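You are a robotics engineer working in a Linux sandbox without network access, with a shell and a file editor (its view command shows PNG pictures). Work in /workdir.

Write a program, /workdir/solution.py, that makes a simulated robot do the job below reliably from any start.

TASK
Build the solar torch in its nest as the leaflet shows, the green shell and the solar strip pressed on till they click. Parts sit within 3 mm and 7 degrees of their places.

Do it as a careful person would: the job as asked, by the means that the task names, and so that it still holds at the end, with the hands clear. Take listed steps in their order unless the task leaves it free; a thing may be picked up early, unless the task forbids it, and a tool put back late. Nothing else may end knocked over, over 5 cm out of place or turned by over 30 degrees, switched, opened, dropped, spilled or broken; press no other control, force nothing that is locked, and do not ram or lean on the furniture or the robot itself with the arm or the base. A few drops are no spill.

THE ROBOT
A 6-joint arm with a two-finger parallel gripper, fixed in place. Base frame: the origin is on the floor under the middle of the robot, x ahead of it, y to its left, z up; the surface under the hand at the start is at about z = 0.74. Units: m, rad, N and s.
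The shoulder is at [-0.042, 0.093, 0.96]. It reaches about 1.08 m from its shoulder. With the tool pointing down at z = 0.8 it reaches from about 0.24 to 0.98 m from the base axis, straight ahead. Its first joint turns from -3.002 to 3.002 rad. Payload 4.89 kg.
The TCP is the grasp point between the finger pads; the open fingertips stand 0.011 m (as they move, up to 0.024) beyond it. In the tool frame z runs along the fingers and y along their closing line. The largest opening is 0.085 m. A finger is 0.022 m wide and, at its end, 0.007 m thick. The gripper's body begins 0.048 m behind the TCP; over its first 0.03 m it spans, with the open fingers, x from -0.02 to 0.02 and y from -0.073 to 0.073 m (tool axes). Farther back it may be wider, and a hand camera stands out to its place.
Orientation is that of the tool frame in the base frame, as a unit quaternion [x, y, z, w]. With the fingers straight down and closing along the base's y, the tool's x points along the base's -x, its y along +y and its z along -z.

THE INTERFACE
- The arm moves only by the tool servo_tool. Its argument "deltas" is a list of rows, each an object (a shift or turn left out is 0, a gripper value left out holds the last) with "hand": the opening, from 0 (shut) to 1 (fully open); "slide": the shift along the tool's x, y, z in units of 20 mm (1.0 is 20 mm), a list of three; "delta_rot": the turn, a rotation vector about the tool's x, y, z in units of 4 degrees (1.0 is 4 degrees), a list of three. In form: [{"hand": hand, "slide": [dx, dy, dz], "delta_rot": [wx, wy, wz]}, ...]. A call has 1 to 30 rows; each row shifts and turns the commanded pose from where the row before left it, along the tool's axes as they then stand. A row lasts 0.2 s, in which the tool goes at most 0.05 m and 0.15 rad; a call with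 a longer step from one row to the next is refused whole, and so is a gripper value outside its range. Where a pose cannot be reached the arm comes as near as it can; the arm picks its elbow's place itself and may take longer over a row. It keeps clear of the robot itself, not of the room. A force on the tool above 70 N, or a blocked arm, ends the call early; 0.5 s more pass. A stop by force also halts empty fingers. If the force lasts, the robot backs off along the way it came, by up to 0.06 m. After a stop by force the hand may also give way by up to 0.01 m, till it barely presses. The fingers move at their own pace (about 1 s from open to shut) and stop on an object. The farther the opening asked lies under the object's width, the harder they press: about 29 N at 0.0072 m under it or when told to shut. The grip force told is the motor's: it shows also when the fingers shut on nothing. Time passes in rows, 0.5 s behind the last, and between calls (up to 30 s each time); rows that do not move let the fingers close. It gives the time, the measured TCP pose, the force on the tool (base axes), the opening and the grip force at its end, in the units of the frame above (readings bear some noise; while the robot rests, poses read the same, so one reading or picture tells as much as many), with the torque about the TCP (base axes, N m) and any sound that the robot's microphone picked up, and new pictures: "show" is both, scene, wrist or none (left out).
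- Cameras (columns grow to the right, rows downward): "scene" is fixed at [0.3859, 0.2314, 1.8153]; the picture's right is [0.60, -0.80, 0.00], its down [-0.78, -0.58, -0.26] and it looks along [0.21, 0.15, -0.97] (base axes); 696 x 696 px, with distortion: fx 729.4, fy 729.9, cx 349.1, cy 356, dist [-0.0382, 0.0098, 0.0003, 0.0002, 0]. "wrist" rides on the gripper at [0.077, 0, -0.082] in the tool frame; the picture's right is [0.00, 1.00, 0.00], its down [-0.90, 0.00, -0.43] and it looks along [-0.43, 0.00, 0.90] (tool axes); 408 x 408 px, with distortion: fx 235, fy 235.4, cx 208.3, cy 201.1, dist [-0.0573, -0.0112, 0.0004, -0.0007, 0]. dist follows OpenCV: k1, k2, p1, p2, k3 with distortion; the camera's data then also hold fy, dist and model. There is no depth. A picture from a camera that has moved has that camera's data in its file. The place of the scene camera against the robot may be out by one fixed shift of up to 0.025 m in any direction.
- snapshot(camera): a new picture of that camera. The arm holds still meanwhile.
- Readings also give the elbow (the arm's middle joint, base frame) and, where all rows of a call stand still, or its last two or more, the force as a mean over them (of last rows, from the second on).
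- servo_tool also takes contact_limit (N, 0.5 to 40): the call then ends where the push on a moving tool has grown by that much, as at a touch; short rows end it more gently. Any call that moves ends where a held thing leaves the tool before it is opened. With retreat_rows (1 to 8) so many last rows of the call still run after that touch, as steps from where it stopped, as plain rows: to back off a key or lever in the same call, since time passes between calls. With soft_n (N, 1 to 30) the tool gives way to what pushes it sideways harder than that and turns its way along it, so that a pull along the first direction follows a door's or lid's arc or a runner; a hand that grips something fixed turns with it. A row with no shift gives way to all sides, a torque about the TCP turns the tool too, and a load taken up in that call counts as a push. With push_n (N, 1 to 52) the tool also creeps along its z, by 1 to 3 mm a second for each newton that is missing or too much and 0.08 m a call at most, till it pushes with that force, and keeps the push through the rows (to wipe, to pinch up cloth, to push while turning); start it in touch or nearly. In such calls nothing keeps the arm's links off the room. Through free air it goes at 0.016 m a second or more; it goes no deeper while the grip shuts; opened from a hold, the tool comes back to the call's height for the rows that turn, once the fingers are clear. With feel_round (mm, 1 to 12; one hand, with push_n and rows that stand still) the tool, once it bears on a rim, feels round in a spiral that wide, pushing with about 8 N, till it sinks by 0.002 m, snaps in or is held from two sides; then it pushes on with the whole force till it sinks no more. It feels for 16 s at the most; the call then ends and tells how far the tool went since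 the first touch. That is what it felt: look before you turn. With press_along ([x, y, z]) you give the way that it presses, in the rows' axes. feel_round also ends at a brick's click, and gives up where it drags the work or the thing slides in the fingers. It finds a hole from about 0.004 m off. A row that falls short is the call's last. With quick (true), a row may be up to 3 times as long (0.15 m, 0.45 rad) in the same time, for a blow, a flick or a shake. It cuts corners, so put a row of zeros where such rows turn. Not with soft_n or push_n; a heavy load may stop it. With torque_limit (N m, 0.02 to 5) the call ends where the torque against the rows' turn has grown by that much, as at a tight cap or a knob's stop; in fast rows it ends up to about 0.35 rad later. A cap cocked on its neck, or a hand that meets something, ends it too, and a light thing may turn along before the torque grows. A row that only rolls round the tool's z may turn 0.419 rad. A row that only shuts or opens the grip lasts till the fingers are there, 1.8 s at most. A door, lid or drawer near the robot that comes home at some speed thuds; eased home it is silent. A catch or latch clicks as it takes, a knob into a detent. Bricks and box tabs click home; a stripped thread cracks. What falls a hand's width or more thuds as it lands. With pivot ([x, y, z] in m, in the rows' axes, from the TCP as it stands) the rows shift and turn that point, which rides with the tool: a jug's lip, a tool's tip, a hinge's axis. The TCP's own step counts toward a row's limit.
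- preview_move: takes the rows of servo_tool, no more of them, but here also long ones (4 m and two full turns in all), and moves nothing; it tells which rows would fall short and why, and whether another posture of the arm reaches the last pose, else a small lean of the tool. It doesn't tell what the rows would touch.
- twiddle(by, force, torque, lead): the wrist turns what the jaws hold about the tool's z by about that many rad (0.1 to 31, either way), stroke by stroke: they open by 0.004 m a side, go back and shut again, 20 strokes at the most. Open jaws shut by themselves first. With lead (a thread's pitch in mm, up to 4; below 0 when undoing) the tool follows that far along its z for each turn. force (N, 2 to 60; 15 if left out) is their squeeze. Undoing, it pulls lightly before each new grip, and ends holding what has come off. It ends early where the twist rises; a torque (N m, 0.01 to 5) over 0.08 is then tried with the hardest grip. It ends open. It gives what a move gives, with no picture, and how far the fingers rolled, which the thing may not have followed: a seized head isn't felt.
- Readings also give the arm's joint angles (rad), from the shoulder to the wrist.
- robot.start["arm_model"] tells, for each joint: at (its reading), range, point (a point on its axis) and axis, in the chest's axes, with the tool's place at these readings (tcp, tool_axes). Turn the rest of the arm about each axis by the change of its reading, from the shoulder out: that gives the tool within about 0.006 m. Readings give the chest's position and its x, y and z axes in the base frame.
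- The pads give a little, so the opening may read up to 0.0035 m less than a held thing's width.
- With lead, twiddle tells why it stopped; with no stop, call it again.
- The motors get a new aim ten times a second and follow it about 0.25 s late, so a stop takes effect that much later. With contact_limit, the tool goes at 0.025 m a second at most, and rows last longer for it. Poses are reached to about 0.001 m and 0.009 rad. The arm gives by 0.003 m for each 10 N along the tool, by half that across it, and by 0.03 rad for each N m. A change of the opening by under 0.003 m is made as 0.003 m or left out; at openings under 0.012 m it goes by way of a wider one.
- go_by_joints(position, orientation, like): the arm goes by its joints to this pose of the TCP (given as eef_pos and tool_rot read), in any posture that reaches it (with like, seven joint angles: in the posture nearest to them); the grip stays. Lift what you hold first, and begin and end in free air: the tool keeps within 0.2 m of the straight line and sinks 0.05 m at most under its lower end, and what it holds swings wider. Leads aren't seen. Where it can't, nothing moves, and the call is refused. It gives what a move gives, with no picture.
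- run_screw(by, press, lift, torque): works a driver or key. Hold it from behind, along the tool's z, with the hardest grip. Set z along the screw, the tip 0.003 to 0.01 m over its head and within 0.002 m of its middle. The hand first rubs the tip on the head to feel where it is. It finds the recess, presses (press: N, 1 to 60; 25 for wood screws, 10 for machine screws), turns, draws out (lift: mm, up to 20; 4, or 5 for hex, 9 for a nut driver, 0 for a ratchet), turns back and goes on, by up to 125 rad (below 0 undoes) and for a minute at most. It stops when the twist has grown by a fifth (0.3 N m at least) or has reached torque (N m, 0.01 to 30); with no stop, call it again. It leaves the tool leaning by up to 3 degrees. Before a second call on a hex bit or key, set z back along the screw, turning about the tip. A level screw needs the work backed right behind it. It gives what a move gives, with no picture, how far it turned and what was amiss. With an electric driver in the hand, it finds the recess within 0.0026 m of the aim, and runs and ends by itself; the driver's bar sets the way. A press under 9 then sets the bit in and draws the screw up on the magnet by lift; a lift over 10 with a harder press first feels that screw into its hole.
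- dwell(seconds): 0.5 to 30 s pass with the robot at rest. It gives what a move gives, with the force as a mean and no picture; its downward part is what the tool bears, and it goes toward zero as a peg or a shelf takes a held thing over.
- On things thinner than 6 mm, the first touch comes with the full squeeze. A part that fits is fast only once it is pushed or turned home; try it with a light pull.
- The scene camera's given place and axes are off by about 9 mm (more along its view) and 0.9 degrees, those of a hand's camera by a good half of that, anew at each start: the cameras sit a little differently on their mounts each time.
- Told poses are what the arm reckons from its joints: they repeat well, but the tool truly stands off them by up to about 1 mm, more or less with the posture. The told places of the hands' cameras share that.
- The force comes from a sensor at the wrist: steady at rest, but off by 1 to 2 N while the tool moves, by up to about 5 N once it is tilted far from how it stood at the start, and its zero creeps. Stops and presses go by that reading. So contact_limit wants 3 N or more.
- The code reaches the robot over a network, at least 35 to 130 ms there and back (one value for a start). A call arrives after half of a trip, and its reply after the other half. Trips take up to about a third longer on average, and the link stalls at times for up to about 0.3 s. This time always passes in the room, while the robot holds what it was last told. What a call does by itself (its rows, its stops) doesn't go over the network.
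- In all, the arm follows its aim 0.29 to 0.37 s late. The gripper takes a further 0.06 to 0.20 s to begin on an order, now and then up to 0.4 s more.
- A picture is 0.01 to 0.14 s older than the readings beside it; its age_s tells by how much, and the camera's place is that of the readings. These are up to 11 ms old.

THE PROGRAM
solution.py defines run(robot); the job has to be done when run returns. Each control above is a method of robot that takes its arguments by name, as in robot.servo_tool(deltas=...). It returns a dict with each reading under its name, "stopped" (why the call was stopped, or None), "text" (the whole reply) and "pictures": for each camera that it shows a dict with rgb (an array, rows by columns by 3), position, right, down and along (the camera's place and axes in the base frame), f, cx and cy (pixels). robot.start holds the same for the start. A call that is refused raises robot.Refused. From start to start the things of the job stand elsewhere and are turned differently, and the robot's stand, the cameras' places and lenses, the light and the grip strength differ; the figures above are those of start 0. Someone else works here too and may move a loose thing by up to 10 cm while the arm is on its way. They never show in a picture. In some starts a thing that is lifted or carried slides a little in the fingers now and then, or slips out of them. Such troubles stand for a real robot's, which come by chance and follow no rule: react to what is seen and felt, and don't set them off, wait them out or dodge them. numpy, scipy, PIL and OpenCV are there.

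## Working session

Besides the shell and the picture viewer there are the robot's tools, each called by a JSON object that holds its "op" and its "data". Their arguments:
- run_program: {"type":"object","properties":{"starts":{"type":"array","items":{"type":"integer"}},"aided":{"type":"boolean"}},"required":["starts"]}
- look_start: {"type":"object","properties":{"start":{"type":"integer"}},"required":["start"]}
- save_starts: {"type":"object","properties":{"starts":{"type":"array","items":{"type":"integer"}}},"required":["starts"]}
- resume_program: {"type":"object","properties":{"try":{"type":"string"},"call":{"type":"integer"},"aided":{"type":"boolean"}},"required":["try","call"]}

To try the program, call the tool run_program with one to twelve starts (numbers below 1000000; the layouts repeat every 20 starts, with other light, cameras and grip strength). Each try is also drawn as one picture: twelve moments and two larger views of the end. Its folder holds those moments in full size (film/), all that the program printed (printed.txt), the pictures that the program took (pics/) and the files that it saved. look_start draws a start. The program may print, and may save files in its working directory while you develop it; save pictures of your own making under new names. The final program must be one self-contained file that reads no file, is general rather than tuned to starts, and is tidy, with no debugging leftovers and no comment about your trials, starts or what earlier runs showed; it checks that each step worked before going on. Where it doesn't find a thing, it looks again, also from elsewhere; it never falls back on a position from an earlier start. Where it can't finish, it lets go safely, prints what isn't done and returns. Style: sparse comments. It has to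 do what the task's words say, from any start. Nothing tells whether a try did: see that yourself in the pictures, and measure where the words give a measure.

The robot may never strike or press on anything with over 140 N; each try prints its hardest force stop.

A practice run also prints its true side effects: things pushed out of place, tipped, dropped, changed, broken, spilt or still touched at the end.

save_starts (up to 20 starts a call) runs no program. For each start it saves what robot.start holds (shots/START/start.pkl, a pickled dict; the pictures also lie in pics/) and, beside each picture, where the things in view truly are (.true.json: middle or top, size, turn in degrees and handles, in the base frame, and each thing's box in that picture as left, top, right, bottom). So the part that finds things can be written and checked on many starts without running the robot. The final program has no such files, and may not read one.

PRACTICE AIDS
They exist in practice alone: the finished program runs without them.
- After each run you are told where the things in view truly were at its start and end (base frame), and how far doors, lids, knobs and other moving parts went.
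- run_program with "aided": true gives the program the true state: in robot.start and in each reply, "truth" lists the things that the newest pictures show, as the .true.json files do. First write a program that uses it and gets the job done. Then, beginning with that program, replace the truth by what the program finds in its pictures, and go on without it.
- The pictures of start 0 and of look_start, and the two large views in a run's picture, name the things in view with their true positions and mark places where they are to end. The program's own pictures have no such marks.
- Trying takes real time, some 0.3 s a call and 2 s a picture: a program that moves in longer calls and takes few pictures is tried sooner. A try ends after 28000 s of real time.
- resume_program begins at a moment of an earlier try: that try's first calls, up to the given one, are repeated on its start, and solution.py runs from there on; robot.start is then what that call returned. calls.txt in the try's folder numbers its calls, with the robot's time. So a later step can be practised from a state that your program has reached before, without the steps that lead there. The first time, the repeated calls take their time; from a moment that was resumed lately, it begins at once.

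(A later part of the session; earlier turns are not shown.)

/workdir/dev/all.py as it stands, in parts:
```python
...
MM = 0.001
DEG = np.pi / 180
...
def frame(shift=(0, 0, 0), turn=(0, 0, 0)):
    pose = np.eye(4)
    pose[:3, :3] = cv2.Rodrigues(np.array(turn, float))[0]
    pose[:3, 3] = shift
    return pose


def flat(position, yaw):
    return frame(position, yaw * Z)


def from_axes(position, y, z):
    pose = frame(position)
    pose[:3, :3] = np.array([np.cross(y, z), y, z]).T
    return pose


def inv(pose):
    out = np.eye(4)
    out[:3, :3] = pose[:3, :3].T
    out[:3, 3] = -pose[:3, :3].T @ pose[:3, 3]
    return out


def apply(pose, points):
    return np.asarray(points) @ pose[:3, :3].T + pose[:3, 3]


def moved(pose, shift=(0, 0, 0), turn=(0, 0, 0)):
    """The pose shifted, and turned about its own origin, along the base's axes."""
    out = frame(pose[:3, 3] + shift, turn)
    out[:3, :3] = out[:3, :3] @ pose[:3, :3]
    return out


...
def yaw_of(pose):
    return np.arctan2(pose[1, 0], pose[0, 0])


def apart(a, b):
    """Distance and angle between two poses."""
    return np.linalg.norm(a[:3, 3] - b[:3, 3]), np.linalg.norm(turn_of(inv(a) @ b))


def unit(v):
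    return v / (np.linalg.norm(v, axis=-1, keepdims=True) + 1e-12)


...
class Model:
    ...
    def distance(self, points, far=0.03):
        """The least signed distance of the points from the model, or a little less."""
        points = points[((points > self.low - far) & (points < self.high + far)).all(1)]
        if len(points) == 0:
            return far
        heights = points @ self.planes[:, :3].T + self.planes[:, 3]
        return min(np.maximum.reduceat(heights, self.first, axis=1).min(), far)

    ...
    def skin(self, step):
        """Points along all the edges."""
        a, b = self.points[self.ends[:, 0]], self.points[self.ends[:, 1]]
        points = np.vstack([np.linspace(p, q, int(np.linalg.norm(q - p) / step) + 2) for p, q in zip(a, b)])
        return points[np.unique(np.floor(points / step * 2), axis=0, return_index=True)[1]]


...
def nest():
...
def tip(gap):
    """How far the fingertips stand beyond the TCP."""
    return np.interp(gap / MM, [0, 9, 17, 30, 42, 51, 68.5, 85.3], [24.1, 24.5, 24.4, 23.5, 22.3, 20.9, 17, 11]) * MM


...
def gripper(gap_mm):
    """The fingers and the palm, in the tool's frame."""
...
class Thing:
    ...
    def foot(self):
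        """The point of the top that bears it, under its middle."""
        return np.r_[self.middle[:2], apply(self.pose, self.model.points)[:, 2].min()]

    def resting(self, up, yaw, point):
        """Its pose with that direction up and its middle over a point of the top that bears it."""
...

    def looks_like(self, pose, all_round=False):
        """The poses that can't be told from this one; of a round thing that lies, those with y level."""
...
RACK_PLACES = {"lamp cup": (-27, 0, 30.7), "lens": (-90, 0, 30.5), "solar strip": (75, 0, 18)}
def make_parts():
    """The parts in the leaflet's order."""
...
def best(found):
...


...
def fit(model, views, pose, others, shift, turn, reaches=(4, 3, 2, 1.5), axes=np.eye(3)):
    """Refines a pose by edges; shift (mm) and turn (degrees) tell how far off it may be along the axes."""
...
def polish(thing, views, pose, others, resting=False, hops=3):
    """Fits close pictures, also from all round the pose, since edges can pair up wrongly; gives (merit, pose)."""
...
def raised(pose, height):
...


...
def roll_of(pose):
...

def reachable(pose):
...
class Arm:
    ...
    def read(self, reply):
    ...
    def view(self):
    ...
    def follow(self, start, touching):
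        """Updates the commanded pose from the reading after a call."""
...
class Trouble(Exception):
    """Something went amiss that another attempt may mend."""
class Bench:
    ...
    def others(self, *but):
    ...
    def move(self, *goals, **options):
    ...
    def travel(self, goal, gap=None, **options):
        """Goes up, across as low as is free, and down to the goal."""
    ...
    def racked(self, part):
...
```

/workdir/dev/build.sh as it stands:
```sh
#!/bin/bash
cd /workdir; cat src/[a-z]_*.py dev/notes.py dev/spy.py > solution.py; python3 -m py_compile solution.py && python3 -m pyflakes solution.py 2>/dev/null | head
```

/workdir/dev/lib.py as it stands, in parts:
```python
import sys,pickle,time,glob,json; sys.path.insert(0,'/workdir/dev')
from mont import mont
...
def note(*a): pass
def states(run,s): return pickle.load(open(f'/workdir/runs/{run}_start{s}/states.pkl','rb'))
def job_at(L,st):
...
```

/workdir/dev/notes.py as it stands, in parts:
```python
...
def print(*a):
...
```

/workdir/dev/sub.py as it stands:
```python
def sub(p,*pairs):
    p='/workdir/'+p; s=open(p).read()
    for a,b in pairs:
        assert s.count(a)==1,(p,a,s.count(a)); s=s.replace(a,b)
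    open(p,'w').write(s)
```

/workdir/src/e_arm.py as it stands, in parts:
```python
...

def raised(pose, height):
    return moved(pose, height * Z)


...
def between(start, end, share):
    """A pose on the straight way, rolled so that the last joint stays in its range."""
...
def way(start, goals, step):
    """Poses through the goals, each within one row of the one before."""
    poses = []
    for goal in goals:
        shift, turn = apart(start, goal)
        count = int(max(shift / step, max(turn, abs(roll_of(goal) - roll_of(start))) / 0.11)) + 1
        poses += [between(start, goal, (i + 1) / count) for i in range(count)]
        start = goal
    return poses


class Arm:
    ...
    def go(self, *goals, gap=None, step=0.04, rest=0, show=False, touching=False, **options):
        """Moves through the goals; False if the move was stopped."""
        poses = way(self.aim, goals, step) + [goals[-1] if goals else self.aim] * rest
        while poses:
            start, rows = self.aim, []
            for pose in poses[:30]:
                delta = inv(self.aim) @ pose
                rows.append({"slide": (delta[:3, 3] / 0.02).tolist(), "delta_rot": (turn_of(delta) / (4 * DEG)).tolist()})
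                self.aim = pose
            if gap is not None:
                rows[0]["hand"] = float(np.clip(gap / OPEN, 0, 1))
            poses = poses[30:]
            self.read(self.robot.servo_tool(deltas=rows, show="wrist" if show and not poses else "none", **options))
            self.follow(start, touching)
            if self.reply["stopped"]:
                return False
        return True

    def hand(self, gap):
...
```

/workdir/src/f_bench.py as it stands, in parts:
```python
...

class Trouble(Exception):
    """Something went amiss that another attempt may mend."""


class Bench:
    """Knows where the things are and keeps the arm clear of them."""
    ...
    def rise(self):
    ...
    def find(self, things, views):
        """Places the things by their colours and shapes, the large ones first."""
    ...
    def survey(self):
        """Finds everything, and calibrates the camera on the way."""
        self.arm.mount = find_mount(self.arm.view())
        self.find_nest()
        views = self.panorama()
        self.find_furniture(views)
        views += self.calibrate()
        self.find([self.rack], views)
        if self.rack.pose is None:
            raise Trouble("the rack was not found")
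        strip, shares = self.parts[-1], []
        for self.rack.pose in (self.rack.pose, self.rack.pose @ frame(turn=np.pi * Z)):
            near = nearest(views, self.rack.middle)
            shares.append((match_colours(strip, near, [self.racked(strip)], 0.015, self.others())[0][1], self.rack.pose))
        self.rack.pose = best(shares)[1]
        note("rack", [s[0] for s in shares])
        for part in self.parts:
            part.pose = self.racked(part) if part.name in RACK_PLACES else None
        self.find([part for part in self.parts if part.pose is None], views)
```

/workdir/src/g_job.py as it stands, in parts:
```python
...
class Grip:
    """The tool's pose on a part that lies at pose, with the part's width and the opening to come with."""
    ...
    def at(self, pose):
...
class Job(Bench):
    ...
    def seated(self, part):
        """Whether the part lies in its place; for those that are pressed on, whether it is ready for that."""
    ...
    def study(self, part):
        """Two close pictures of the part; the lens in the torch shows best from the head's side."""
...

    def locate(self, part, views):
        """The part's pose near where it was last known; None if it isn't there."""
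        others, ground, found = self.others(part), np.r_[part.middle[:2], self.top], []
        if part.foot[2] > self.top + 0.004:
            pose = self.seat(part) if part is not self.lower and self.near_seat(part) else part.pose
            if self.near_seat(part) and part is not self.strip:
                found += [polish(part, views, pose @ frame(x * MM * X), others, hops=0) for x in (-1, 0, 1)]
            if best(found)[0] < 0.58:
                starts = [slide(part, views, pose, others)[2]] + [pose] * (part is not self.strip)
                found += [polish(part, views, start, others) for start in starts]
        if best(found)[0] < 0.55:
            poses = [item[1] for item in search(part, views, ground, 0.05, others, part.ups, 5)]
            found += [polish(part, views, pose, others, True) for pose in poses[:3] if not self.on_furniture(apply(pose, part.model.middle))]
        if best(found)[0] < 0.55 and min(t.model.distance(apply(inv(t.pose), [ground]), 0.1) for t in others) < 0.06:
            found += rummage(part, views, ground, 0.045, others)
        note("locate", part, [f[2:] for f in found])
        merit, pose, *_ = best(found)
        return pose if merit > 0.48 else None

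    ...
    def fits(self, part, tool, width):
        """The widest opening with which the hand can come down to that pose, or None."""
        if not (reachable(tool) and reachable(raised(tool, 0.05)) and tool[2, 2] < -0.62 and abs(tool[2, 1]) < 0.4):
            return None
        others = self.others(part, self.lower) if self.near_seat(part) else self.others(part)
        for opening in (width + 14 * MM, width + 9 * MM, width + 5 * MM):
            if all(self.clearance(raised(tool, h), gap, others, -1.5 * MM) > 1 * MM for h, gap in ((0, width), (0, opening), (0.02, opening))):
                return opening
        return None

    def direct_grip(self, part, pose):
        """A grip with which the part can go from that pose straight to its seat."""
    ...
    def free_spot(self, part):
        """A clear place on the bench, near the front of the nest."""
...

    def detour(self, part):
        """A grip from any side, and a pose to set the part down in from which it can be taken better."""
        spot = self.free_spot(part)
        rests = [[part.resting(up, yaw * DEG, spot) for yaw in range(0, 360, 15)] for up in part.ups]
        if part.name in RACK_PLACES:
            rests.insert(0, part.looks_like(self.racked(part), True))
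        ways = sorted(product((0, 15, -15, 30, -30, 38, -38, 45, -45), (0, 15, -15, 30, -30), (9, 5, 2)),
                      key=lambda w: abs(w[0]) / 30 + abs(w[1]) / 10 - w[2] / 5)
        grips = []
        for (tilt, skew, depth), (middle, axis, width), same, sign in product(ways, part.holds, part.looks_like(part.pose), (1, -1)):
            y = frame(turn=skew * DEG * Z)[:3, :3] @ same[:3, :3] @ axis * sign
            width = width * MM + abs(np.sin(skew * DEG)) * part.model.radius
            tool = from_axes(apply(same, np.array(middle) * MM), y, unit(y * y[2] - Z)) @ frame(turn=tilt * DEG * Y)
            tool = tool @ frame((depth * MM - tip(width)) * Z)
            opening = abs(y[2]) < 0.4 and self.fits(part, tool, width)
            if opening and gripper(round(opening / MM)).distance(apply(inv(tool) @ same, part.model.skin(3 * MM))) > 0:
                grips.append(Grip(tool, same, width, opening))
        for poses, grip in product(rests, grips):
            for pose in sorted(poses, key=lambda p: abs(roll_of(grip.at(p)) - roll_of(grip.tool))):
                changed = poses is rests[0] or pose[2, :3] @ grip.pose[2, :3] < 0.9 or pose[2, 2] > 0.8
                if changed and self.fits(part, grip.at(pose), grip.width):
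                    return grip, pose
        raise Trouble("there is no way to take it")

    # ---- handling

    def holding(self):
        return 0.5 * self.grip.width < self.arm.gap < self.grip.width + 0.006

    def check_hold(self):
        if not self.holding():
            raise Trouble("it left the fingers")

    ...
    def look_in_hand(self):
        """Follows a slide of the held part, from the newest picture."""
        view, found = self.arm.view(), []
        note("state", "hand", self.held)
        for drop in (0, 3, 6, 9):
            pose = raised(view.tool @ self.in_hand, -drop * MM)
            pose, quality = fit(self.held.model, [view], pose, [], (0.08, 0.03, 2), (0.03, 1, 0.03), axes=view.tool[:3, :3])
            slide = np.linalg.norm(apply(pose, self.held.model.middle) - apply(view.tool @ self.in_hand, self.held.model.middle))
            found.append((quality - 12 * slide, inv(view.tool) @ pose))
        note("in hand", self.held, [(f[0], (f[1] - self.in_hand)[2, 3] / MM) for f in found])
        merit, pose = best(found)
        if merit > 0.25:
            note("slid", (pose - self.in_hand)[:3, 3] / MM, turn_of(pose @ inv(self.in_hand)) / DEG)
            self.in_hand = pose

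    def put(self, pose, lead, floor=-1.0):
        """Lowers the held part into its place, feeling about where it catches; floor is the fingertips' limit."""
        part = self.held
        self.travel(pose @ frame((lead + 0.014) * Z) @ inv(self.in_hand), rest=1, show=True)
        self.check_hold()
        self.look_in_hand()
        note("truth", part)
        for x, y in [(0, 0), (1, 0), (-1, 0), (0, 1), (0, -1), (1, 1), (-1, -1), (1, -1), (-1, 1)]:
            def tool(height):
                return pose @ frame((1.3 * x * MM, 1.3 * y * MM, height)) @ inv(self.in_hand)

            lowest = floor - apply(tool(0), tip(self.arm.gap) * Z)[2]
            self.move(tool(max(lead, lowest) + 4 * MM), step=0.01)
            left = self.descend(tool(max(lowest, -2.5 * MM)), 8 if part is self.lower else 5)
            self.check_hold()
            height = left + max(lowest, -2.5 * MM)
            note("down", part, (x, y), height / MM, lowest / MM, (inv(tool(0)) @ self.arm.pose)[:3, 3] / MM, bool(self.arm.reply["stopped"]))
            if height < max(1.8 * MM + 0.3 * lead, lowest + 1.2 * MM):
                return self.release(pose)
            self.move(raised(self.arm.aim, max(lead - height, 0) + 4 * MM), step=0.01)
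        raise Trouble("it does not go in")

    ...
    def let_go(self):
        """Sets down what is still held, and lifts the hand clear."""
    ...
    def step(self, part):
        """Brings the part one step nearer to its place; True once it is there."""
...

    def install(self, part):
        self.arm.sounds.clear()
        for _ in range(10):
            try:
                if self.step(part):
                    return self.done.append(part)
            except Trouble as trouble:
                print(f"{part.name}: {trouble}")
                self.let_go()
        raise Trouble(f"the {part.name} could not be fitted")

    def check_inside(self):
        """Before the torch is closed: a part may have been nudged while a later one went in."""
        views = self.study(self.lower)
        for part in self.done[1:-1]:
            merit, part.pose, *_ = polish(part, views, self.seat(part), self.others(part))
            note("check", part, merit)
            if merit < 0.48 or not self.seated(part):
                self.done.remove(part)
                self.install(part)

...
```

```bash
cd /workdir; cat > /tmp/e.py <<'EOF'
import sys; sys.path.insert(0,'/workdir/dev')
from sub import sub
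sub('src/g_job.py',
('reachable(tool) and reachable(raised(tool, 0.05)) and','reachable(tool) and reachable(raised(tool, 0.11)) and'),
('''            tool = tool @ frame((depth * MM - tip(width)) * Z)
''','''            corner = 9 * MM * np.sign(tool[2, 0]) * (depth < 3 and abs(tool[2, 0]) > 0.3)
            tool = tool @ frame((corner, 0, depth * MM - tip(width)))
'''),
('''        for drop in (0, 3, 6, 9):
            pose = raised(view.tool @ self.in_hand, -drop * MM)
            pose, quality = fit(self.held.model, [view], pose, [], (0.08, 0.03, 2), (0.03, 1, 0.03), axes=view.tool[:3, :3])
            slide = np.linalg.norm(apply(pose, self.held.model.middle) - apply(view.tool @ self.in_hand, self.held.model.middle))
            found.append((quality - 12 * slide, inv(view.tool) @ pose))
        note("in hand", self.held, [(f[0], (f[1] - self.in_hand)[2, 3] / MM) for f in found])
''','''        model, pinch = self.held.model, view.tool @ frame((tip(view.gap) - 0.005) * Z)
        centre = view.tool @ self.in_hand @ frame(model.middle)
        for drop, swing in product((0, 3, 6, 9), (0, 3, -3, 6, -6, 10, -10)):
            pose = raised(pinch @ frame(turn=swing * DEG * Y) @ inv(pinch) @ view.tool @ self.in_hand, -drop * MM)
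            pose, quality = fit(model, [view], pose, [], (0.08, 0.03, 2), (0.03, 1, 0.03), axes=view.tool[:3, :3])
            shift, turn = apart(pose @ frame(model.middle), centre)
            found.append((quality - 0.022 * (shift / MM + turn / DEG), inv(view.tool) @ pose))
        note("in hand", self.held, found[0][0], best(found)[0])
'''),
('''        self.travel(pose @ frame((lead + 0.014) * Z) @ inv(self.in_hand), rest=1, show=True)
        self.check_hold()
        self.look_in_hand()
        note("truth", part)
        for x, y in [(0, 0), (1, 0), (-1, 0), (0, 1), (0, -1), (1, 1), (-1, -1), (1, -1), (-1, 1)]:
            def tool(height):
                return pose @ frame((1.3 * x * MM, 1.3 * y * MM, height)) @ inv(self.in_hand)

''','''        self.travel(raised(pose, lead + 0.014) @ inv(self.in_hand), rest=1, show=True)
        for x, y in [(0, 0), (1, 0), (-1, 0), (0, 1), (0, -1), (1, 1), (-1, -1), (1, -1), (-1, 1)]:
            def tool(height):
                return moved(pose, apply(flat(height * Z, yaw_of(pose)), (1.3 * x * MM, 1.3 * y * MM, 0))) @ inv(self.in_hand)

            self.check_hold()
            self.look_in_hand()
            note("truth", part)
'''),
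('''            self.move(raised(self.arm.aim, max(lead - height, 0) + 4 * MM), step=0.01)
''','''            self.move(raised(self.arm.aim, max(lead - height, 0) + 0.014), step=0.01, rest=2, show=True)
'''),
('''            merit, part.pose, *_ = polish(part, views, self.seat(part), self.others(part))
''','''            merit, part.pose, *_ = best(self.at_seat(part, views))
'''),
('''                found += [polish(part, views, pose @ frame(x * MM * X), others, hops=0) for x in (-1, 0, 1)]
''','''                found += self.at_seat(part, views)
'''),
('''    def locate(self, part, views):''','''    def at_seat(self, part, views):
        seat = part.pose if part is self.lower else self.seat(part)
        return [polish(part, views, seat @ frame(x * MM * X), self.others(part), hops=0) for x in (-1, 0, 1)]

    def locate(self, part, views):'''))
EOF
python3 /tmp/e.py; cat > dev/t_plan.py <<'EOF'
import sys,lib; from lib import *
L=spy('015',5); S=states('015',5); rng=np.random.default_rng(int(sys.argv[1]))
for name in sys.argv[2:]:
    st=[s for s in S if s['part']==name and s['tag']=='inspect'][0]
    for up in make_parts()[[p.name for p in make_parts()].index(name)].ups:
        j=job_at(L,st); p=j.by[name]; t0=time.time()
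        p.pose=p.resting(up,rng.uniform(0,6.3),apply(j.nest.pose,(rng.uniform(-.1,.15),-.1,0))); txt=[]
        for k in range(5):
            g=j.direct_grip(p,p.pose)
            if g: txt.append('direct(tilt %.0f)'%np.degrees(np.arccos(-g.tool[2,2]))); break
            try: g,p.pose=j.detour(p)
            except Trouble as e: txt.append(str(e)); break
            txt.append('w%.0f tilt %.0f>%.0f up%s z%.0f'%(g.width/MM,np.degrees(np.arccos(-g.tool[2,2])),np.degrees(np.arccos(-g.at(p.pose)[2,2])),p.pose[2,:3].round(1),(p.foot[2]-j.top)/MM))
        print(name,np.round(up,2),' | '.join(txt),'%.0fs'%(time.time()-t0),flush=True)
EOF
(python3 dev/t_plan.py 1 lens "lamp cup" "solar strip" switch "lower shell" "green shell" > /tmp/l1.txt 2>&1 & python3 dev/t_plan.py 1 "pin block" battery "circuit board" > /tmp/l2.txt 2>&1; wait); cut -c1-220 /tmp/l1.txt /tmp/l2.txt
```

```text
lens [1. 0. 0.] w45 tilt 45>45 up[ 0. -0.  1.] z7 | direct(tilt 0) 7s
lamp cup [0.57 0.   1.  ] direct(tilt 30) 0s
lamp cup [-1. -0. -0.] w45 tilt 45>45 up[ 0.  0. -1.] z8 | direct(tilt 0) 14s
lamp cup [1. 0. 0.] w45 tilt 45>45 up[ 0. -0.  1.] z8 | direct(tilt 0) 14s
solar strip [0. 0. 1.] direct(tilt 0) 0s
switch [0. 0. 1.] direct(tilt 0) 0s
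switch [0. 1. 0.] there is no way to take it 9s
switch [1. 0. 0.] there is no way to take it 11s
switch [-0. -0. -1.] there is no way to take it 15s
lower shell [0.08 0.   1.  ] direct(tilt 4) 0s
lower shell [-0. -0. -1.] there is no way to take it 4s
green shell [0. 0. 1.] direct(tilt 0) 0s
green shell [-0.08  0.   -1.  ] there is no way to take it 8s
pin block [0. 0. 1.] direct(tilt 0) 0s
pin block [-1. -0. -0.] there is no way to take it 7s
pin block [0. 1. 0.] w19 tilt 45>47 up[0. 0. 1.] z-0 | direct(tilt 0) 2s
pin block [-0. -1. -0.] w19 tilt 45>47 up[0. 0. 1.] z-0 | direct(tilt 0) 2s
pin block [-0. -0. -1.] there is no way to take it 6s
pin block [1.  0.  0.8] direct(tilt 51) 0s
battery [0. 0. 1.] direct(tilt 0) 0s
battery [0. 1. 0.] w45 tilt 45>45 up[0. 0. 1.] z-0 | direct(tilt 0) 2s
battery [-0. -1. -0.] w45 tilt 45>45 up[0. 0. 1.] z-0 | direct(tilt 0) 2s
battery [-0. -0. -1.] w45 tilt 45>45 up[ 0. -1.  0.] z-0 | w45 tilt 45>45 up[0. 0. 1.] z-0 | direct(tilt 0) 7s
battery [1. 0. 0.] w26 tilt 45>45 up[0. 0. 1.] z-0 | direct(tilt 0) 2s
battery [-1. -0. -0.] w26 tilt 45>45 up[0. 0. 1.] z-0 | direct(tilt 0) 2s
circuit board [0. 0. 1.] direct(tilt 0) 0s
circuit board [-0. -0. -1.] w27 tilt 30>27 up[ 0.   0.8 -0.5] z-0 | w27 tilt 15>42 up[ 0.  0. -1.] z-0 | w27 tilt 30>27 up[ 0.   0.8 -0.5] z-0 | w27 tilt 15>42 up[ 0.  0. -1.] z-0 | w27 tilt 30>27 up[ 0.   0.8 -0.5] z-0 
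circuit board [ 0.    1.   -0.65] w27 tilt 15>42 up[ 0.  0. -1.] z-0 | w27 tilt 30>27 up[ 0.   0.8 -0.5] z-0 | w27 tilt 15>42 up[ 0.  0. -1.] z-0 | w27 tilt 30>27 up[ 0.   0.8 -0.5] z-0 | w27 tilt 15>42 up[ 0.  0. -1.] z
circuit board [ 0.   -1.   -0.55] w27 tilt 15>46 up[ 0.  0. -1.] z-0 | w27 tilt 30>27 up[ 0.   0.8 -0.5] z-0 | w27 tilt 15>42 up[ 0.  0. -1.] z-0 | w27 tilt 30>27 up[ 0.   0.8 -0.5] z-0 | w27 tilt 15>42 up[ 0.  0. -1.] z
circuit board [ 1.   0.  -0.5] w26 tilt 15>48 up[ 0.  0. -1.] z-0 | w27 tilt 30>27 up[ 0.   0.8 -0.5] z-0 | w27 tilt 15>42 up[ 0.  0. -1.] z-0 | w27 tilt 30>27 up[ 0.   0.8 -0.5] z-0 | w27 tilt 15>42 up[ 0.  0. -1.] z-0 
circuit board [-1.   0.  -0.5] w26 tilt 15>48 up[ 0.  0. -1.] z-0 | w27 tilt 30>27 up[ 0.   0.8 -0.5] z-0 | w27 tilt 15>42 up[ 0.  0. -1.] z-0 | w27 tilt 30>27 up[ 0.   0.8 -0.5] z-0 | w27 tilt 15>42 up[ 0.  0. -1.] z-0 
```

```bash
cd /workdir; python3 - <<'EOF'
import re
p='src/g_job.py'; s=open(p).read()
a=s.index('    def detour(self, part):'); b=s.index('    # ---- handling')
s=s[:a]+'''    def any_grips(self, part):
        """Grips from any side, the steep and deep ones first; a skew one turns a part that is free to follow."""
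        skews = (0, 15, -15, 30, -30) if part.foot[2] < self.top + 0.004 else (0,)
        ways = product((0, 15, -15, 30, -30, 38, -38, 45, -45), skews, ((9, 0), (5, 0), (2, 0), (2, 4), (2, 9)))
        ways = sorted(ways, key=lambda w: abs(w[0]) / 30 + abs(w[1]) / 10 - w[2][0] / 5 + w[2][1] / 8)
        for (tilt, skew, (depth, aside)), (middle, axis, width), same, sign in product(ways, part.holds, part.looks_like(part.pose), (1, -1)):
            y = frame(turn=skew * DEG * Z)[:3, :3] @ same[:3, :3] @ axis * sign
            if abs(y[2]) > 0.4 or (aside and abs(tilt) < 30):
                continue
            width = width * MM + abs(np.sin(skew * DEG)) * part.model.radius
            tool = from_axes(apply(same, np.array(middle) * MM), y, unit(y * y[2] - Z)) @ frame(turn=tilt * DEG * Y)
            tool = tool @ frame((aside * MM * np.sign(tool[2, 0]), 0, depth * MM - tip(width)))
            opening = self.fits(part, tool, width)
            if opening and gripper(round(opening / MM)).distance(apply(inv(tool) @ same, part.model.skin(3 * MM))) > 0:
                yield Grip(tool, same, width, opening)

    def detour(self, part):
        """A grip, and a pose to set the part down in from which it can be taken better."""
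        spot, grips = self.free_spot(part), list(self.any_grips(part))
        leaning = [part.ups[0] + 0.55 * side for side in (X, -X, Y, -Y) if part.model.high[2] < part.model.radius < 0.04]
        ups = [part.ups[0], *leaning, *(up for up in part.ups[1:] if unit(np.array(up)) @ part.pose[2, :3] < 0.9)]
        rests = [[part.resting(up, yaw * DEG, spot) for yaw in range(0, 360, 15)] for up in ups]
        if part.name in RACK_PLACES:
            rests.insert(0, part.looks_like(self.racked(part), True))
        for poses, grip in product(rests, grips):
            for pose in sorted(poses, key=lambda p: abs(roll_of(grip.at(p)) - roll_of(grip.tool))) if grip.at(poses[0])[2, 2] < -0.6 or len(poses) < 3 else ():
                if self.fits(part, grip.at(pose), grip.width):
                    return grip, pose
        raise Trouble("there is no way to take it")

'''+s[b:]
s=s.replace('''            for pose in sorted(poses, key=lambda p: abs(roll_of(grip.at(p)) - roll_of(grip.tool))) if grip.at(poses[0])[2, 2] < -0.6 or len(poses) < 3 else ():
''','''            steep = [pose for pose in poses if grip.at(pose)[2, 2] < -0.62]
            for pose in sorted(steep, key=lambda p: abs(roll_of(grip.at(p)) - roll_of(grip.tool))):
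''')
open(p,'w').write(s)
EOF
sed -i 's/^            txt.append(.w%.0f/            txt.append(\x27w%.0f/' dev/t_plan.py
python3 - <<'EOF'
p='/workdir/dev/t_plan.py'; s=open(p).read()
s=s.replace("        print(name,np.round","            if p.foot[2]<j.top+.002: u=max(p.ups,key=lambda u:unit(np.array(u))@p.pose[2,:3]); p.pose=p.resting(u,yaw_of(p.pose),p.foot) if unit(np.array(u))@p.pose[2,:3]<.99 else p.pose\n        print(name,np.round")
open(p,'w').write(s)
EOF
(python3 dev/t_plan.py 1 lens "lamp cup" switch battery > /tmp/l1.txt 2>&1 & python3 dev/t_plan.py 1 "pin block" "circuit board" > /tmp/l2.txt 2>&1; wait); cut -c1-220 /tmp/l1.txt /tmp/l2.txt
```

```text
lens [1. 0. 0.] w45 tilt 45>45 up[ 0. -0.  1.] z7 | direct(tilt 0) 10s
lamp cup [0.57 0.   1.  ] direct(tilt 30) 0s
lamp cup [-1. -0. -0.] w16 tilt 45>45 up[ 0. -0.  1.] z8 | direct(tilt 0) 20s
lamp cup [1. 0. 0.] w45 tilt 45>45 up[ 0. -0.  1.] z8 | direct(tilt 0) 19s
switch [0. 0. 1.] direct(tilt 0) 0s
switch [0. 1. 0.] w14 tilt 45>45 up[0. 0. 1.] z-0 | direct(tilt 0) 3s
switch [1. 0. 0.] w12 tilt 45>45 up[0. 0. 1.] z-0 | direct(tilt 0) 3s
switch [-0. -0. -1.] w12 tilt 45>45 up[1. 0. 0.] z-0 | w12 tilt 45>45 up[0. 0. 1.] z-0 | direct(tilt 0) 7s
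battery [0. 0. 1.] direct(tilt 0) 0s
battery [0. 1. 0.] w45 tilt 45>45 up[0. 0. 1.] z-0 | direct(tilt 0) 2s
battery [-0. -1. -0.] w45 tilt 45>45 up[0. 0. 1.] z-0 | direct(tilt 0) 2s
battery [-0. -0. -1.] w45 tilt 45>45 up[0. 1. 0.] z-0 | w45 tilt 45>45 up[0. 0. 1.] z-0 | direct(tilt 0) 3s
battery [1. 0. 0.] w26 tilt 45>45 up[0. 0. 1.] z-0 | direct(tilt 0) 2s
battery [-1. -0. -0.] w26 tilt 45>45 up[0. 0. 1.] z-0 | direct(tilt 0) 2s
pin block [0. 0. 1.] direct(tilt 0) 0s
pin block [-1. -0. -0.] w26 tilt 45>45 up[0. 0. 1.] z-0 | direct(tilt 0) 2s
pin block [0. 1. 0.] w19 tilt 45>47 up[0. 0. 1.] z-0 | direct(tilt 0) 2s
pin block [-0. -1. -0.] w19 tilt 45>47 up[0. 0. 1.] z-0 | direct(tilt 0) 2s
pin block [-0. -0. -1.] w26 tilt 45>45 up[-1.  0.  0.] z-0 | w26 tilt 45>45 up[0. 0. 1.] z-0 | direct(tilt 0) 3s
pin block [1.  0.  0.8] direct(tilt 51) 0s
circuit board [0. 0. 1.] direct(tilt 0) 0s
circuit board [-0. -0. -1.] w27 tilt 30>27 up[ 0.   0.8 -0.5] z-0 | w16 tilt 45>49 up[0.  0.5 0.9] z-0 | direct(tilt 0) 5s
circuit board [ 0.    1.   -0.65] w16 tilt 45>49 up[0.  0.5 0.9] z-0 | direct(tilt 0) 2s
circuit board [ 0.   -1.   -0.55] w16 tilt 45>45 up[ 0.  -0.5  0.9] z-0 | direct(tilt 0) 2s
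circuit board [ 1.   0.  -0.5] w26 tilt 38>50 up[0.5 0.  0.9] z-0 | direct(tilt 0) 2s
circuit board [-1.   0.  -0.5] w15 tilt 45>45 up[-0.5  0.   0.9] z-0 | direct(tilt 0) 2s
```

```bash
cd /workdir; cat > /tmp/e.py <<'EOF'
import sys; sys.path.insert(0,'/workdir/dev')
from sub import sub
sub('src/e_arm.py',
('''        shift, turn = apart(start, goal)
        count = int(max(shift / step, max(turn, abs(roll_of(goal) - roll_of(start))) / 0.11)) + 1
''','''        marks = [between(start, goal, i / 8) for i in range(9)]
        count = int(8 * max(max(shift / step, turn / 0.12) for shift, turn in map(apart, marks, marks[1:]))) + 1
'''),
('''            self.read(self.robot.servo_tool(deltas=rows, show="wrist" if show and not poses else "none", **options))
''','''            try:
                self.read(self.robot.servo_tool(deltas=rows, show="wrist" if show and not poses else "none", **options))
            except self.robot.Refused as refusal:
                self.aim = start
                raise Trouble(refusal)
'''),
('''def raised(pose, height):''','''class Trouble(Exception):
    """Something went amiss that another attempt may mend."""


def raised(pose, height):'''))
sub('src/f_bench.py',('''class Trouble(Exception):
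    """Something went amiss that another attempt may mend."""


''',''))
s=open('/workdir/src/g_job.py').read()
a=s.index('    def install(self, part):')
s=s[:a]+'''    def persist(self, name, action, attempts):
        """Repeats the action till it gives True, and clears the hand after each trouble."""
        troubled = False
        for _ in range(attempts):
            try:
                if troubled:
                    self.let_go()
                troubled = False
                if action():
                    return
            except Trouble as trouble:
                print(f"{name}: {trouble}")
                troubled = True
        raise Trouble(f"no success with the {name}")

    def install(self, part):
        self.arm.sounds.clear()
        self.persist(part.name, lambda: self.step(part), 14)
        self.done.append(part)

    def check_inside(self):
        """Before the torch is closed: a part may have been nudged while a later one went in."""
        views = self.study(self.lower)
        for part in self.done[1:]:
            merit, part.pose, *_ = best(self.at_seat(part, views))
            note("check", part, merit)
            if part is not self.lens and (merit < 0.48 or not self.seated(part)):
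                self.done.remove(part)
                self.install(part)
        return True

    def build(self):
        self.persist("survey", self.survey, 3)
        for part in self.parts:
            if part is self.green:
                self.persist("inner parts", self.check_inside, 2)
            if part is self.strip:
                self.persist("torch", lambda: self.study(self.green), 3)
            self.install(part)

    def withdraw(self):
        self.let_go()
        self.rise()
        return True


def run(robot):
    job = Job(robot)
    try:
        job.build()
    except Trouble as trouble:
        print(f"Stopped: {trouble}.")
    try:
        job.persist("retreat", job.withdraw, 3)
    except Trouble as trouble:
        print(f"Stopped: {trouble}.")
    left = [part.name for part in job.parts if part not in job.done]
    print("Not fitted: " + ", ".join(left) if left else "The torch is built.")
'''
s=s.replace("for part in self.done[1:]:\n            merit, part.pose, *_ = best(self.at_seat(part, views))\n            note(\"check\", part, merit)\n            if part is not self.lens and (merit < 0.48 or not self.seated(part)):","for part in self.parts[1:-3]:\n            merit, part.pose, *_ = best(self.at_seat(part, views))\n            note(\"check\", part, merit)\n            if merit < 0.48 or not self.seated(part) or part not in self.done:")
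s=s.replace("                self.done.remove(part)\n","                self.done = [other for other in self.done if other is not part]\n")
open('/workdir/src/g_job.py','w').write(s)
sub('src/f_bench.py',('''        self.find([part for part in self.parts if part.pose is None], views)
''','''        self.find([part for part in self.parts if part.pose is None], views)
        return True
'''))
EOF
python3 /tmp/e.py; bash dev/build.sh; cat > dev/sumup.py <<'EOF'
import sys,re; from lib import *
SEAT={'charging pin block':(-69.5,0,-2.6),'torch battery':(-32.85,0,-2),'circuit board':(6.7,0,3.9),'switch block':(31.8,0,-2.4),'lamp cup':(60.2,0,-.4),'round lens':(78.85,0,-1.2),'upper shell':(0,0,14),'solar strip':(-11.4,0,17.7)}
for d in sorted(sum((glob.glob(f'/workdir/runs/{r}_start*') for r in sys.argv[1:]),[]),key=lambda d:(d[14:17],int(d.split('start')[-1]))):
    N=open(d+'/notes.txt').read().splitlines(); ev=[]
    for x in N:
        w=x.split(' ',2)
        if '>>>' in x: ev.append(w[0]+':'+w[2][4:60])
        elif w[2].startswith('detour'): ev.append(w[0]+':'+re.match(r'[a-z ]+',w[2]).group(0).strip())
        elif w[2].startswith('down') and not '[0 0]' in w[2]: ev.append(w[0]+':retry')
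        elif w[2].startswith('push') and not w[2].startswith('push 23'): ev.append(w[0]+':'+w[2][:7])
    g=[re.match(r'gripped ([a-z ]+)',x.split(' ',2)[2]).group(1).split()[-1] for x in N if ' gripped ' in x]
    print(d[14:],N[-1].split()[1],'grips',len(g),[k for k in dict.fromkeys(g) if g.count(k)>1+(k=='shell')],' | '.join(ev)[:600])
EOF
```

```text
(no output)
```

{"op": "run_program", "data": {"starts": [11,13,14,15,16,17,18,19], "aided": true}}

```text
start 11: the program ran to its end; ended at 492 s after 179 calls; force stops 0; side effects: none; picture: runs/016_start11/film.png
truly, at the start (base frame, m): lower shell middle [0.45, 0.548, 0.75], turned -51.0 degrees; charging pin block middle [0.99, 0.118, 0.751], turned 139.0 degrees; torch battery middle [0.6, 0.255, 0.751], turned -6.0 degrees; circuit board middle [0.785, -0.009, 0.747], turned 77.0 degrees; switch block middle [0.434, 0.456, 0.75], turned 119.0 degrees; lamp cup middle [0.779, 0.138, 0.771], turned -135.0 degrees; round lens middle [0.734, 0.183, 0.771], turned -45.0 degrees; upper shell middle [0.513, 0.705, 0.754], turned -32.0 degrees; solar strip middle [0.85, 0.065, 0.76], turned -41.0 degrees; leaflet middle [0.749, 0.465, 0.873], turned -44.0 degrees
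truly, at the end (base frame, m): lower shell middle [0.636, 0.339, 0.767], turned -45.0 degrees; upper shell middle [0.635, 0.338, 0.794], turned -45.0 degrees; solar strip middle [0.627, 0.346, 0.798], turned -45.0 degrees; leaflet middle [0.749, 0.465, 0.873], turned -44.0 degrees
The torch is built.

start 13: the program ran to its end; ended at 469 s after 173 calls; force stops 0; side effects: none; picture: runs/016_start13/film.png
truly, at the start (base frame, m): lower shell middle [0.013, 0.549, 0.75], turned -2.0 degrees; charging pin block middle [0.126, 0.669, 0.751], turned 14.0 degrees; torch battery middle [0.463, 0.403, 0.751], turned 67.0 degrees; circuit board middle [0.14, 0.38, 0.747], turned -105.0 degrees; switch block middle [0.167, 0.659, 0.75], turned 103.0 degrees; lamp cup middle [0.453, 0.498, 0.771], turned -90.0 degrees; round lens middle [0.39, 0.498, 0.771], turned 0.0 degrees; upper shell middle [-0.111, 0.687, 0.754], turned -122.0 degrees; solar strip middle [0.55, 0.498, 0.76], turned 0.0 degrees; leaflet middle [0.228, 0.819, 0.873], turned 1.0 degrees
truly, at the end (base frame, m): lower shell middle [0.211, 0.537, 0.767], turned 0.0 degrees; round lens middle [0.289, 0.537, 0.779], turned 41.0 degrees; upper shell middle [0.211, 0.537, 0.794], turned 0.0 degrees; solar strip middle [0.199, 0.537, 0.798], turned 0.0 degrees; leaflet middle [0.228, 0.819, 0.873], turned 1.0 degrees
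solar strip: there is no way to take it
solar strip: there is no way to take it
solar strip: there is no way to take it
The torch is built.

start 14: the program ran to its end; ended at 510 s after 187 calls; force stops 0; side effects: none; picture: runs/016_start14/film.png
truly, at the start (base frame, m): lower shell middle [0.085, 0.465, 0.75], turned 12.0 degrees; charging pin block middle [0.477, 0.651, 0.751], turned 140.0 degrees; torch battery middle [0.582, 0.819, 0.751], turned -113.0 degrees; circuit board middle [0.675, 0.618, 0.747], turned -14.0 degrees; switch block middle [0.254, 0.663, 0.75], turned 177.0 degrees; lamp cup middle [0.503, 0.548, 0.771], turned -90.0 degrees; round lens middle [0.44, 0.548, 0.771], turned 0.0 degrees; upper shell middle [-0.044, 0.603, 0.754], turned -27.0 degrees; solar strip middle [0.6, 0.548, 0.76], turned 0.0 degrees
truly, at the end (base frame, m): upper shell middle [0.261, 0.587, 0.794], turned 0.0 degrees; solar strip middle [0.249, 0.587, 0.798], turned 0.0 degrees; leaflet middle [0.271, 0.854, 0.873], turned 4.0 degrees
battery: there is no free way
battery: there is no free way
battery: there is no free way
battery: there is no free way
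battery: there is no free way
battery: there is no free way
The torch is built.

start 15: the program ran to its end; ended at 506 s after 181 calls; force stops 0; side effects: none; picture: runs/016_start15/film.png
truly, at the start (base frame, m): lower shell middle [0.503, -0.023, 0.75], turned -104.0 degrees; charging pin block middle [0.718, -0.652, 0.751], turned -144.0 degrees; torch battery middle [0.615, -0.701, 0.751], turned -6.0 degrees; circuit board middle [0.451, -0.457, 0.747], turned 14.0 degrees; switch block middle [0.711, -0.223, 0.75], turned -4.0 degrees; lamp cup middle [0.548, -0.553, 0.771], turned 180.0 degrees; round lens middle [0.548, -0.49, 0.771], turned -90.0 degrees; upper shell middle [0.617, 0.026, 0.754], turned -78.0 degrees; solar strip middle [0.548, -0.647, 0.76], turned -95.0 degrees; leaflet middle [0.872, -0.239, 0.873], turned -88.0 degrees
truly, at the end (base frame, m): lower shell middle [0.589, -0.31, 0.767], turned -90.0 degrees; upper shell middle [0.587, -0.31, 0.794], turned -90.0 degrees; solar strip middle [0.587, -0.299, 0.798], turned -90.0 degrees; leaflet middle [0.872, -0.239, 0.873], turned -88.0 degrees
The torch is built.

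start 16: the program ran to its end; ended at 484 s after 168 calls; force stops 0; side effects: none; picture: runs/016_start16/film.png
truly, at the start (base frame, m): lower shell middle [0.421, 0.292, 0.75], turned -48.0 degrees; charging pin block middle [0.777, -0.119, 0.751], turned -155.0 degrees; torch battery middle [0.61, 0.117, 0.751], turned -116.0 degrees; circuit board middle [0.715, 0.003, 0.747], turned 18.0 degrees; switch block middle [0.542, 0.338, 0.75], turned 147.0 degrees; lamp cup middle [0.814, 0.032, 0.771], turned -135.0 degrees; round lens middle [0.769, 0.076, 0.771], turned -45.0 degrees; upper shell middle [0.44, 0.489, 0.754], turned 144.0 degrees; solar strip middle [0.88, -0.041, 0.76], turned -43.0 degrees; leaflet middle [0.897, 0.321, 0.873], turned -28.0 degrees
truly, at the end (base frame, m): lower shell middle [0.67, 0.231, 0.767], turned -45.0 degrees; round lens middle [0.725, 0.176, 0.779], turned -98.0 degrees; upper shell middle [0.671, 0.232, 0.794], turned -45.0 degrees; solar strip middle [0.663, 0.24, 0.798], turned -45.0 degrees; leaflet middle [0.897, 0.321, 0.873], turned -28.0 degrees
The torch is built.

start 17: the program ran to its end; ended at 576 s after 195 calls; force stops 0; side effects: none; picture: runs/016_start17/film.png
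truly, at the start (base frame, m): lower shell middle [0.412, 0.371, 0.75], turned -51.0 degrees; charging pin block middle [0.723, 0.318, 0.751], turned 110.0 degrees; torch battery middle [0.465, 0.229, 0.751], turned -21.0 degrees; circuit board middle [0.868, 0.188, 0.747], turned 175.0 degrees; switch block middle [0.571, 0.445, 0.75], turned -72.0 degrees; lamp cup middle [0.743, 0.103, 0.771], turned -135.0 degrees; round lens middle [0.699, 0.147, 0.771], turned -45.0 degrees; upper shell middle [0.482, 0.506, 0.754], turned 63.0 degrees; solar strip middle [0.812, 0.034, 0.76], turned -45.0 degrees
truly, at the end (base frame, m): lower shell middle [0.599, 0.302, 0.767], turned -45.0 degrees; upper shell middle [0.599, 0.301, 0.794], turned -45.0 degrees; solar strip middle [0.59, 0.309, 0.8], turned -45.0 degrees; leaflet middle [0.812, 0.49, 0.873], turned -46.0 degrees
solar strip: there is no way to take it
solar strip: there is no way to take it
solar strip: there is no way to take it
solar strip: there is no way to take it
solar strip: there is no way to take it
solar strip: there is no way to take it
solar strip: there is no way to take it
solar strip: there is no way to take it
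solar strip: there is no way to take it
solar strip: there is no way to take it
solar strip: there is no way to take it
solar strip: there is no way to take it
solar strip: there is no way to take it
Stopped: no success with the solar strip.
Not fitted: solar strip

start 18: the program ran to its end; ended at 525 s after 173 calls; force stops 0; side effects: none; picture: runs/016_start18/film.png
truly, at the start (base frame, m): lower shell middle [0.13, 0.457, 0.75], turned -4.0 degrees; charging pin block middle [0.529, 0.387, 0.751], turned 129.0 degrees; torch battery middle [0.275, 0.452, 0.751], turned 35.0 degrees; circuit board middle [0.547, 0.612, 0.747], turned 141.0 degrees; switch block middle [0.132, 0.563, 0.75], turned -30.0 degrees; lamp cup middle [0.553, 0.548, 0.771], turned -90.0 degrees; round lens middle [0.49, 0.548, 0.771], turned 0.0 degrees; upper shell middle [-0.006, 0.63, 0.754], turned -76.0 degrees; solar strip middle [0.65, 0.548, 0.76], turned 0.0 degrees
truly, at the end (base frame, m): lower shell middle [0.31, 0.588, 0.767], turned 0.0 degrees; charging pin block middle [0.241, 0.588, 0.778], turned 0.0 degrees; torch battery middle [0.277, 0.588, 0.778], turned -1.0 degrees; circuit board middle [0.317, 0.588, 0.784], turned -1.0 degrees; switch block middle [0.342, 0.587, 0.777], turned -1.0 degrees; lamp cup middle [0.369, 0.587, 0.781], turned 156.0 degrees; round lens middle [0.49, 0.548, 0.771], turned 0.0 degrees; upper shell middle [-0.006, 0.63, 0.754], turned -76.0 degrees; solar strip middle [0.65, 0.548, 0.76], turned 0.0 degrees; leaflet middle [0.413, 0.765, 0.873], turned -1.0 degrees
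lamp cup: there is no way to take it
lamp cup: there is no way to take it
lamp cup: there is no way to take it
lamp cup: it is not where it was
lamp cup: there is no way to take it
lamp cup: there is no way to take it
lamp cup: there is no way to take it
lamp cup: there is no way to take it
lamp cup: there is no way to take it
lamp cup: there is no way to take it
Stopped: no success with the lamp cup.
Not fitted: lamp cup, lens, green shell, solar strip

start 19: the program ran to its end; ended at 466 s after 168 calls; force stops 0; side effects: none; picture: runs/016_start19/film.png
truly, at the start (base frame, m): lower shell middle [0.668, 0.078, 0.75], turned -112.0 degrees; charging pin block middle [0.737, -0.194, 0.751], turned -119.0 degrees; torch battery middle [0.729, -0.361, 0.751], turned 2.0 degrees; circuit board middle [0.51, -0.274, 0.747], turned -100.0 degrees; switch block middle [0.518, -0.065, 0.75], turned -90.0 degrees; lamp cup middle [0.548, -0.453, 0.771], turned 180.0 degrees; round lens middle [0.548, -0.39, 0.771], turned -90.0 degrees; upper shell middle [0.419, -0.218, 0.754], turned 108.0 degrees; solar strip middle [0.547, -0.556, 0.76], turned -89.0 degrees; leaflet middle [0.877, -0.21, 0.873], turned -90.0 degrees
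truly, at the end (base frame, m): lower shell middle [0.587, -0.211, 0.767], turned -90.0 degrees; round lens middle [0.588, -0.288, 0.779], turned -150.0 degrees; upper shell middle [0.588, -0.211, 0.794], turned -90.0 degrees; solar strip middle [0.589, -0.199, 0.798], turned -90.0 degrees; leaflet middle [0.877, -0.21, 0.873], turned -90.0 degrees
The torch is built.
```

```bash
cd /workdir; python3 dev/sumup.py 016 | cut -c1-330; for s in 13 17; do echo "== $s"; grep -n -A14 "gripped solar" runs/016_start$s/notes.txt | cut -c1-170| cut -d: -f2- | head -22; done; echo == 18; grep -B6 -A18 "gripped lamp" runs/016_start18/notes.txt | cut -c1-190 | head -50
```

```text
016_start11 t492 grips 10 ['block'] 29:detour pin block | 179:The torch is built.
016_start13 t469 grips 9 [] 157:solar strip: there is no way to take it | 160:solar strip: there is no way to take it | 163:solar strip: there is no way to take it | 173:The torch is built.
016_start14 t510 grips 10 ['battery'] 43:battery: there is no free way | 44:battery: there is no free way | 45:battery: there is no free way | 46:battery: there is no free way | 47:battery: there is no free way | 48:battery: there is no free way | 51:detour battery | 187:The torch is built.
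016_start15 t506 grips 10 ['block'] 28:detour pin block | 67:retry | 181:The torch is built.
016_start16 t484 grips 9 [] 168:The torch is built.
016_start17 t576 grips 9 [] 157:solar strip: there is no way to take it | 160:solar strip: there is no way to take it | 163:solar strip: there is no way to take it | 166:solar strip: there is no way to take it | 169:solar strip: there is no way to take it | 172:solar strip: there is no way to take it | 175:solar strip: there is 
016_start18 t524 grips 9 ['cup'] 118:lamp cup: there is no way to take it | 121:lamp cup: there is no way to take it | 124:lamp cup: there is no way to take it | 127:lamp cup: it is not where it was | 130:detour lamp cup | 156:lamp cup: there is no way to take it | 159:lamp cup: there is no way to take it | 162:lamp cup: there i
016_start19 t466 grips 9 [] 168:The torch is built.
== 13
148 t409 gripped solar strip 25.00 [-0.37 0.00 0.04] 39.00
134-150 t413 in hand solar strip 0.754 0.758
135-150 t413 slid [-0.01 0.146 -0.32] [-0. -0.50 -0.00]
136-150 t413 truth solar strip err [-0.33 -0.10 -0.26] yaw 0 tilt 3/2
137-152 t416 down solar strip [0 0] 2.81 2.06 [0.077 0.331 -2.83] False
138-157 t427 torch [0.563 0.321] [0.276 -1.15 -0.03] [-3.00 -0.00 0.173]
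139-157 t427 locate solar strip [[0.78 0.624]]
140-157 t427 truth solar strip err [0.36 -0.53 -0.73] yaw 0 tilt 8/2
141-157 t427 off seat solar strip [0.499 -2.14 0.00] [11.09 0.648 0.313]
 there is no way to take it
143-160 t437 torch [0.587 0.485] [0.357 -1.14 -0.20] [-3.00 -0.00 0.165]
144-160 t437 locate solar strip [[0.81 0.624]]
145-160 t437 truth solar strip err [0.155 -0.54 -0.36] yaw 0 tilt 9/2
146-160 t437 off seat solar strip [0.214 -2.20 0.00] [11.59 0.668 0.282]
 there is no way to take it
== 17
148 t434 gripped solar strip 24.80 [0.265 -0.00 1.01] 39.00
134-150 t439 in hand solar strip 0.82 0.82
135-150 t439 slid [-0.01 -0.00 0.375] [-0. -0.39 0.001]
136-150 t439 truth solar strip err [1.07 -0.15 -0.28] yaw -0 tilt 3/4
137-152 t441 down solar strip [0 0] 3.06 2.34 [-0.07 -0.22 -3.08] False
138-157 t454 torch [0.565 0.369] [0.602 -1.07 0.053] [-3.00 -0.02 0.201]
139-157 t454 locate solar strip [[0.82 0.607]]
140-157 t454 truth solar strip err [1.91 -0.38 0.208] yaw 1 tilt 10/2
141-157 t454 off seat solar strip [0.533 -2.63 0.028] [13.33 1.56 0.411]
 there is no way to take it
143-160 t464 torch [0.616 0.363] [0.51 -1.22 -0.09] [-3.00 -0.03 0.166]
144-160 t464 locate solar strip [[0.767 0.619]]
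145-160 t464 truth solar strip err [1.70 -0.42 -0.07] yaw 1 tilt 10/2
146-160 t464 off seat solar strip [0.42 -2.52 0.00] [13.19 1.30 0.473]
 there is no way to take it
== 18
90 t274 truth switch err [0.437 0.438 1.38] yaw -0 tilt 2/3
90 t274 off seat switch [0.105 -0.34 0.00] [0.421 0.34 -0.27]
92 t281 locate lamp cup [[0.77 0.679] [0.771 0.679]]
92 t281 truth lamp cup err [0.346 -0.19 0.598] yaw 90 tilt 0/90
92 t281 off seat lamp cup [182.70 -38.65 -7.44] [-0. 0.468 -0.01]
94 t288 hover lamp cup 0.757 0.683 [-0.04 0.07 0.005]
96 t292 gripped lamp cup 39.60 [-0.46 -0.00 0.556] 59.00
98 t296 in hand lamp cup 0.572 0.572
98 t296 slid [-0.00 -0. 0.432] [-0. 0.233 -0.]
98 t296 truth lamp cup err [0.98 0.124 0.754] yaw -89 tilt 2/90
100 t299 down lamp cup [0 0] 4.10 2.75 [0.085 -0.27 -4.09] False
105 t311 torch [0.711 0.718 0.416 0.46] [0.148 -1.04 -0.03] [2.00 -0.04 0.041]
105 t311 locate lamp cup [[0.269 0.462] [0.3 0.464] [0.314 0.496] [0.456 0.542] [0.497 0.523]]
105 t311 truth lamp cup err [2.83 -0.46 -2.23] yaw -175 tilt 9/109
105 t311 off seat lamp cup [3.17 -0.19 0.00] [-0. 9.43 -1.20]
107 t316 hover lamp cup 0.423 0.48 [-0.00 0.445 0.]
109 t321 gripped lamp cup 43.60 [0.011 -0.00 -0.01] 59.00
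111 t325 in hand lamp cup 0.153 0.266
111 t325 slid [0.023 -0.21 6.38] [-0. -0.33 0.]
111 t325 truth lamp cup err [4.30 0.068 -2.77] yaw 157 tilt 2/99
113 t328 down lamp cup [0 0] -0.98 -3.60 [-0.86 -0.43 0.96] False
118 t338 torch [0.69 0.708 0.706 0.7] [-0.46 -0.21 0.158] [1.33 -0.02 0.392]
118 t338 locate lamp cup [[0.281 0.463] [0.262 0.468] [0.241 0.488] [0.348 0.509] [0.361 0.5] [0.38 0.535] [0.342 0.499]]
118 t338 truth lamp cup err [6.68 1.82 -7.94] yaw 177 tilt 11/123
118 t338 off seat lamp cup [5.70 1.44 -6.36] [0. 11.08 -3.05]
118 t338 >>> lamp cup: there is no way to take it
121 t354 torch [0.696 0.725 0.724 0.725] [-0.64 -0.07 -0.05] [2.22 -0.03 0.352]
121 t354 locate lamp cup [[0.324 0.531] [0.475 0.508]]
121 t354 truth lamp cup err [7.37 1.33 -10.52] yaw 176 tilt 9/123
121 t354 off seat lamp cup [6.56 0.379 -8.74] [-0. 8.78 -4.92]
121 t354 >>> lamp cup: there is no way to take it
124 t364 torch [0.665 0.723 0.72 0.723] [-0.52 0.016 0.048] [2.00 -0.03 0.336]
124 t364 locate lamp cup [[0.537 0.506] [0.471 0.519]]
124 t364 truth lamp cup err [7.16 1.93 -13.71] yaw 176 tilt 9/123
124 t364 off seat lamp cup [6.27 0.83 -12.04] [-0. 9.08 -4.98]
--
130 t391 torch [0.547 0.726 0.44 0.724] [-0.54 -0.09 0.109] [2.24 0.022 0.336]
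130 t391 locate lamp cup [[0.632 0.284] [0.356 0.233] [0.329 0.241] [0.329 0.286]]
130 t391 truth lamp cup err [0.67 -0.06 0.008] yaw -178 tilt 33/123
130 t391 off seat lamp cup [-0.29 0.069 0.728] [0. 33.00 0.288]
130 t391 detour lamp cup [-0. 0. -1.00] 0.016 [0.008 0. 1.00]
132 t404 hover lamp cup 0.501 0.732 [-0.10 -0.08 -0.05]
134 t408 gripped lamp cup 14.50 [-0.09 -0.00 0.322] 30.00
136 t412 in hand lamp cup 0.47 0.47
136 t412 slid [0.004 -0.00 0.655] [0. 0.367 0.]
136 t412 truth lamp cup err [-2.68 -0.02 1.34] yaw -163 tilt 0/95
138 t415 down lamp cup [0 0] 1.27 -1769.48 [-0.63 0.233 -1.11] True
143 t427 locate lamp cup [[0.742 0.692] [0.739 0.69]]
143 t427 truth lamp cup err [0.422 -0.47 0.485] yaw -91 tilt 0/90
143 t427 off seat lamp cup [184.26 -41.57 -7.46] [0. 0.455 -1.09]
```

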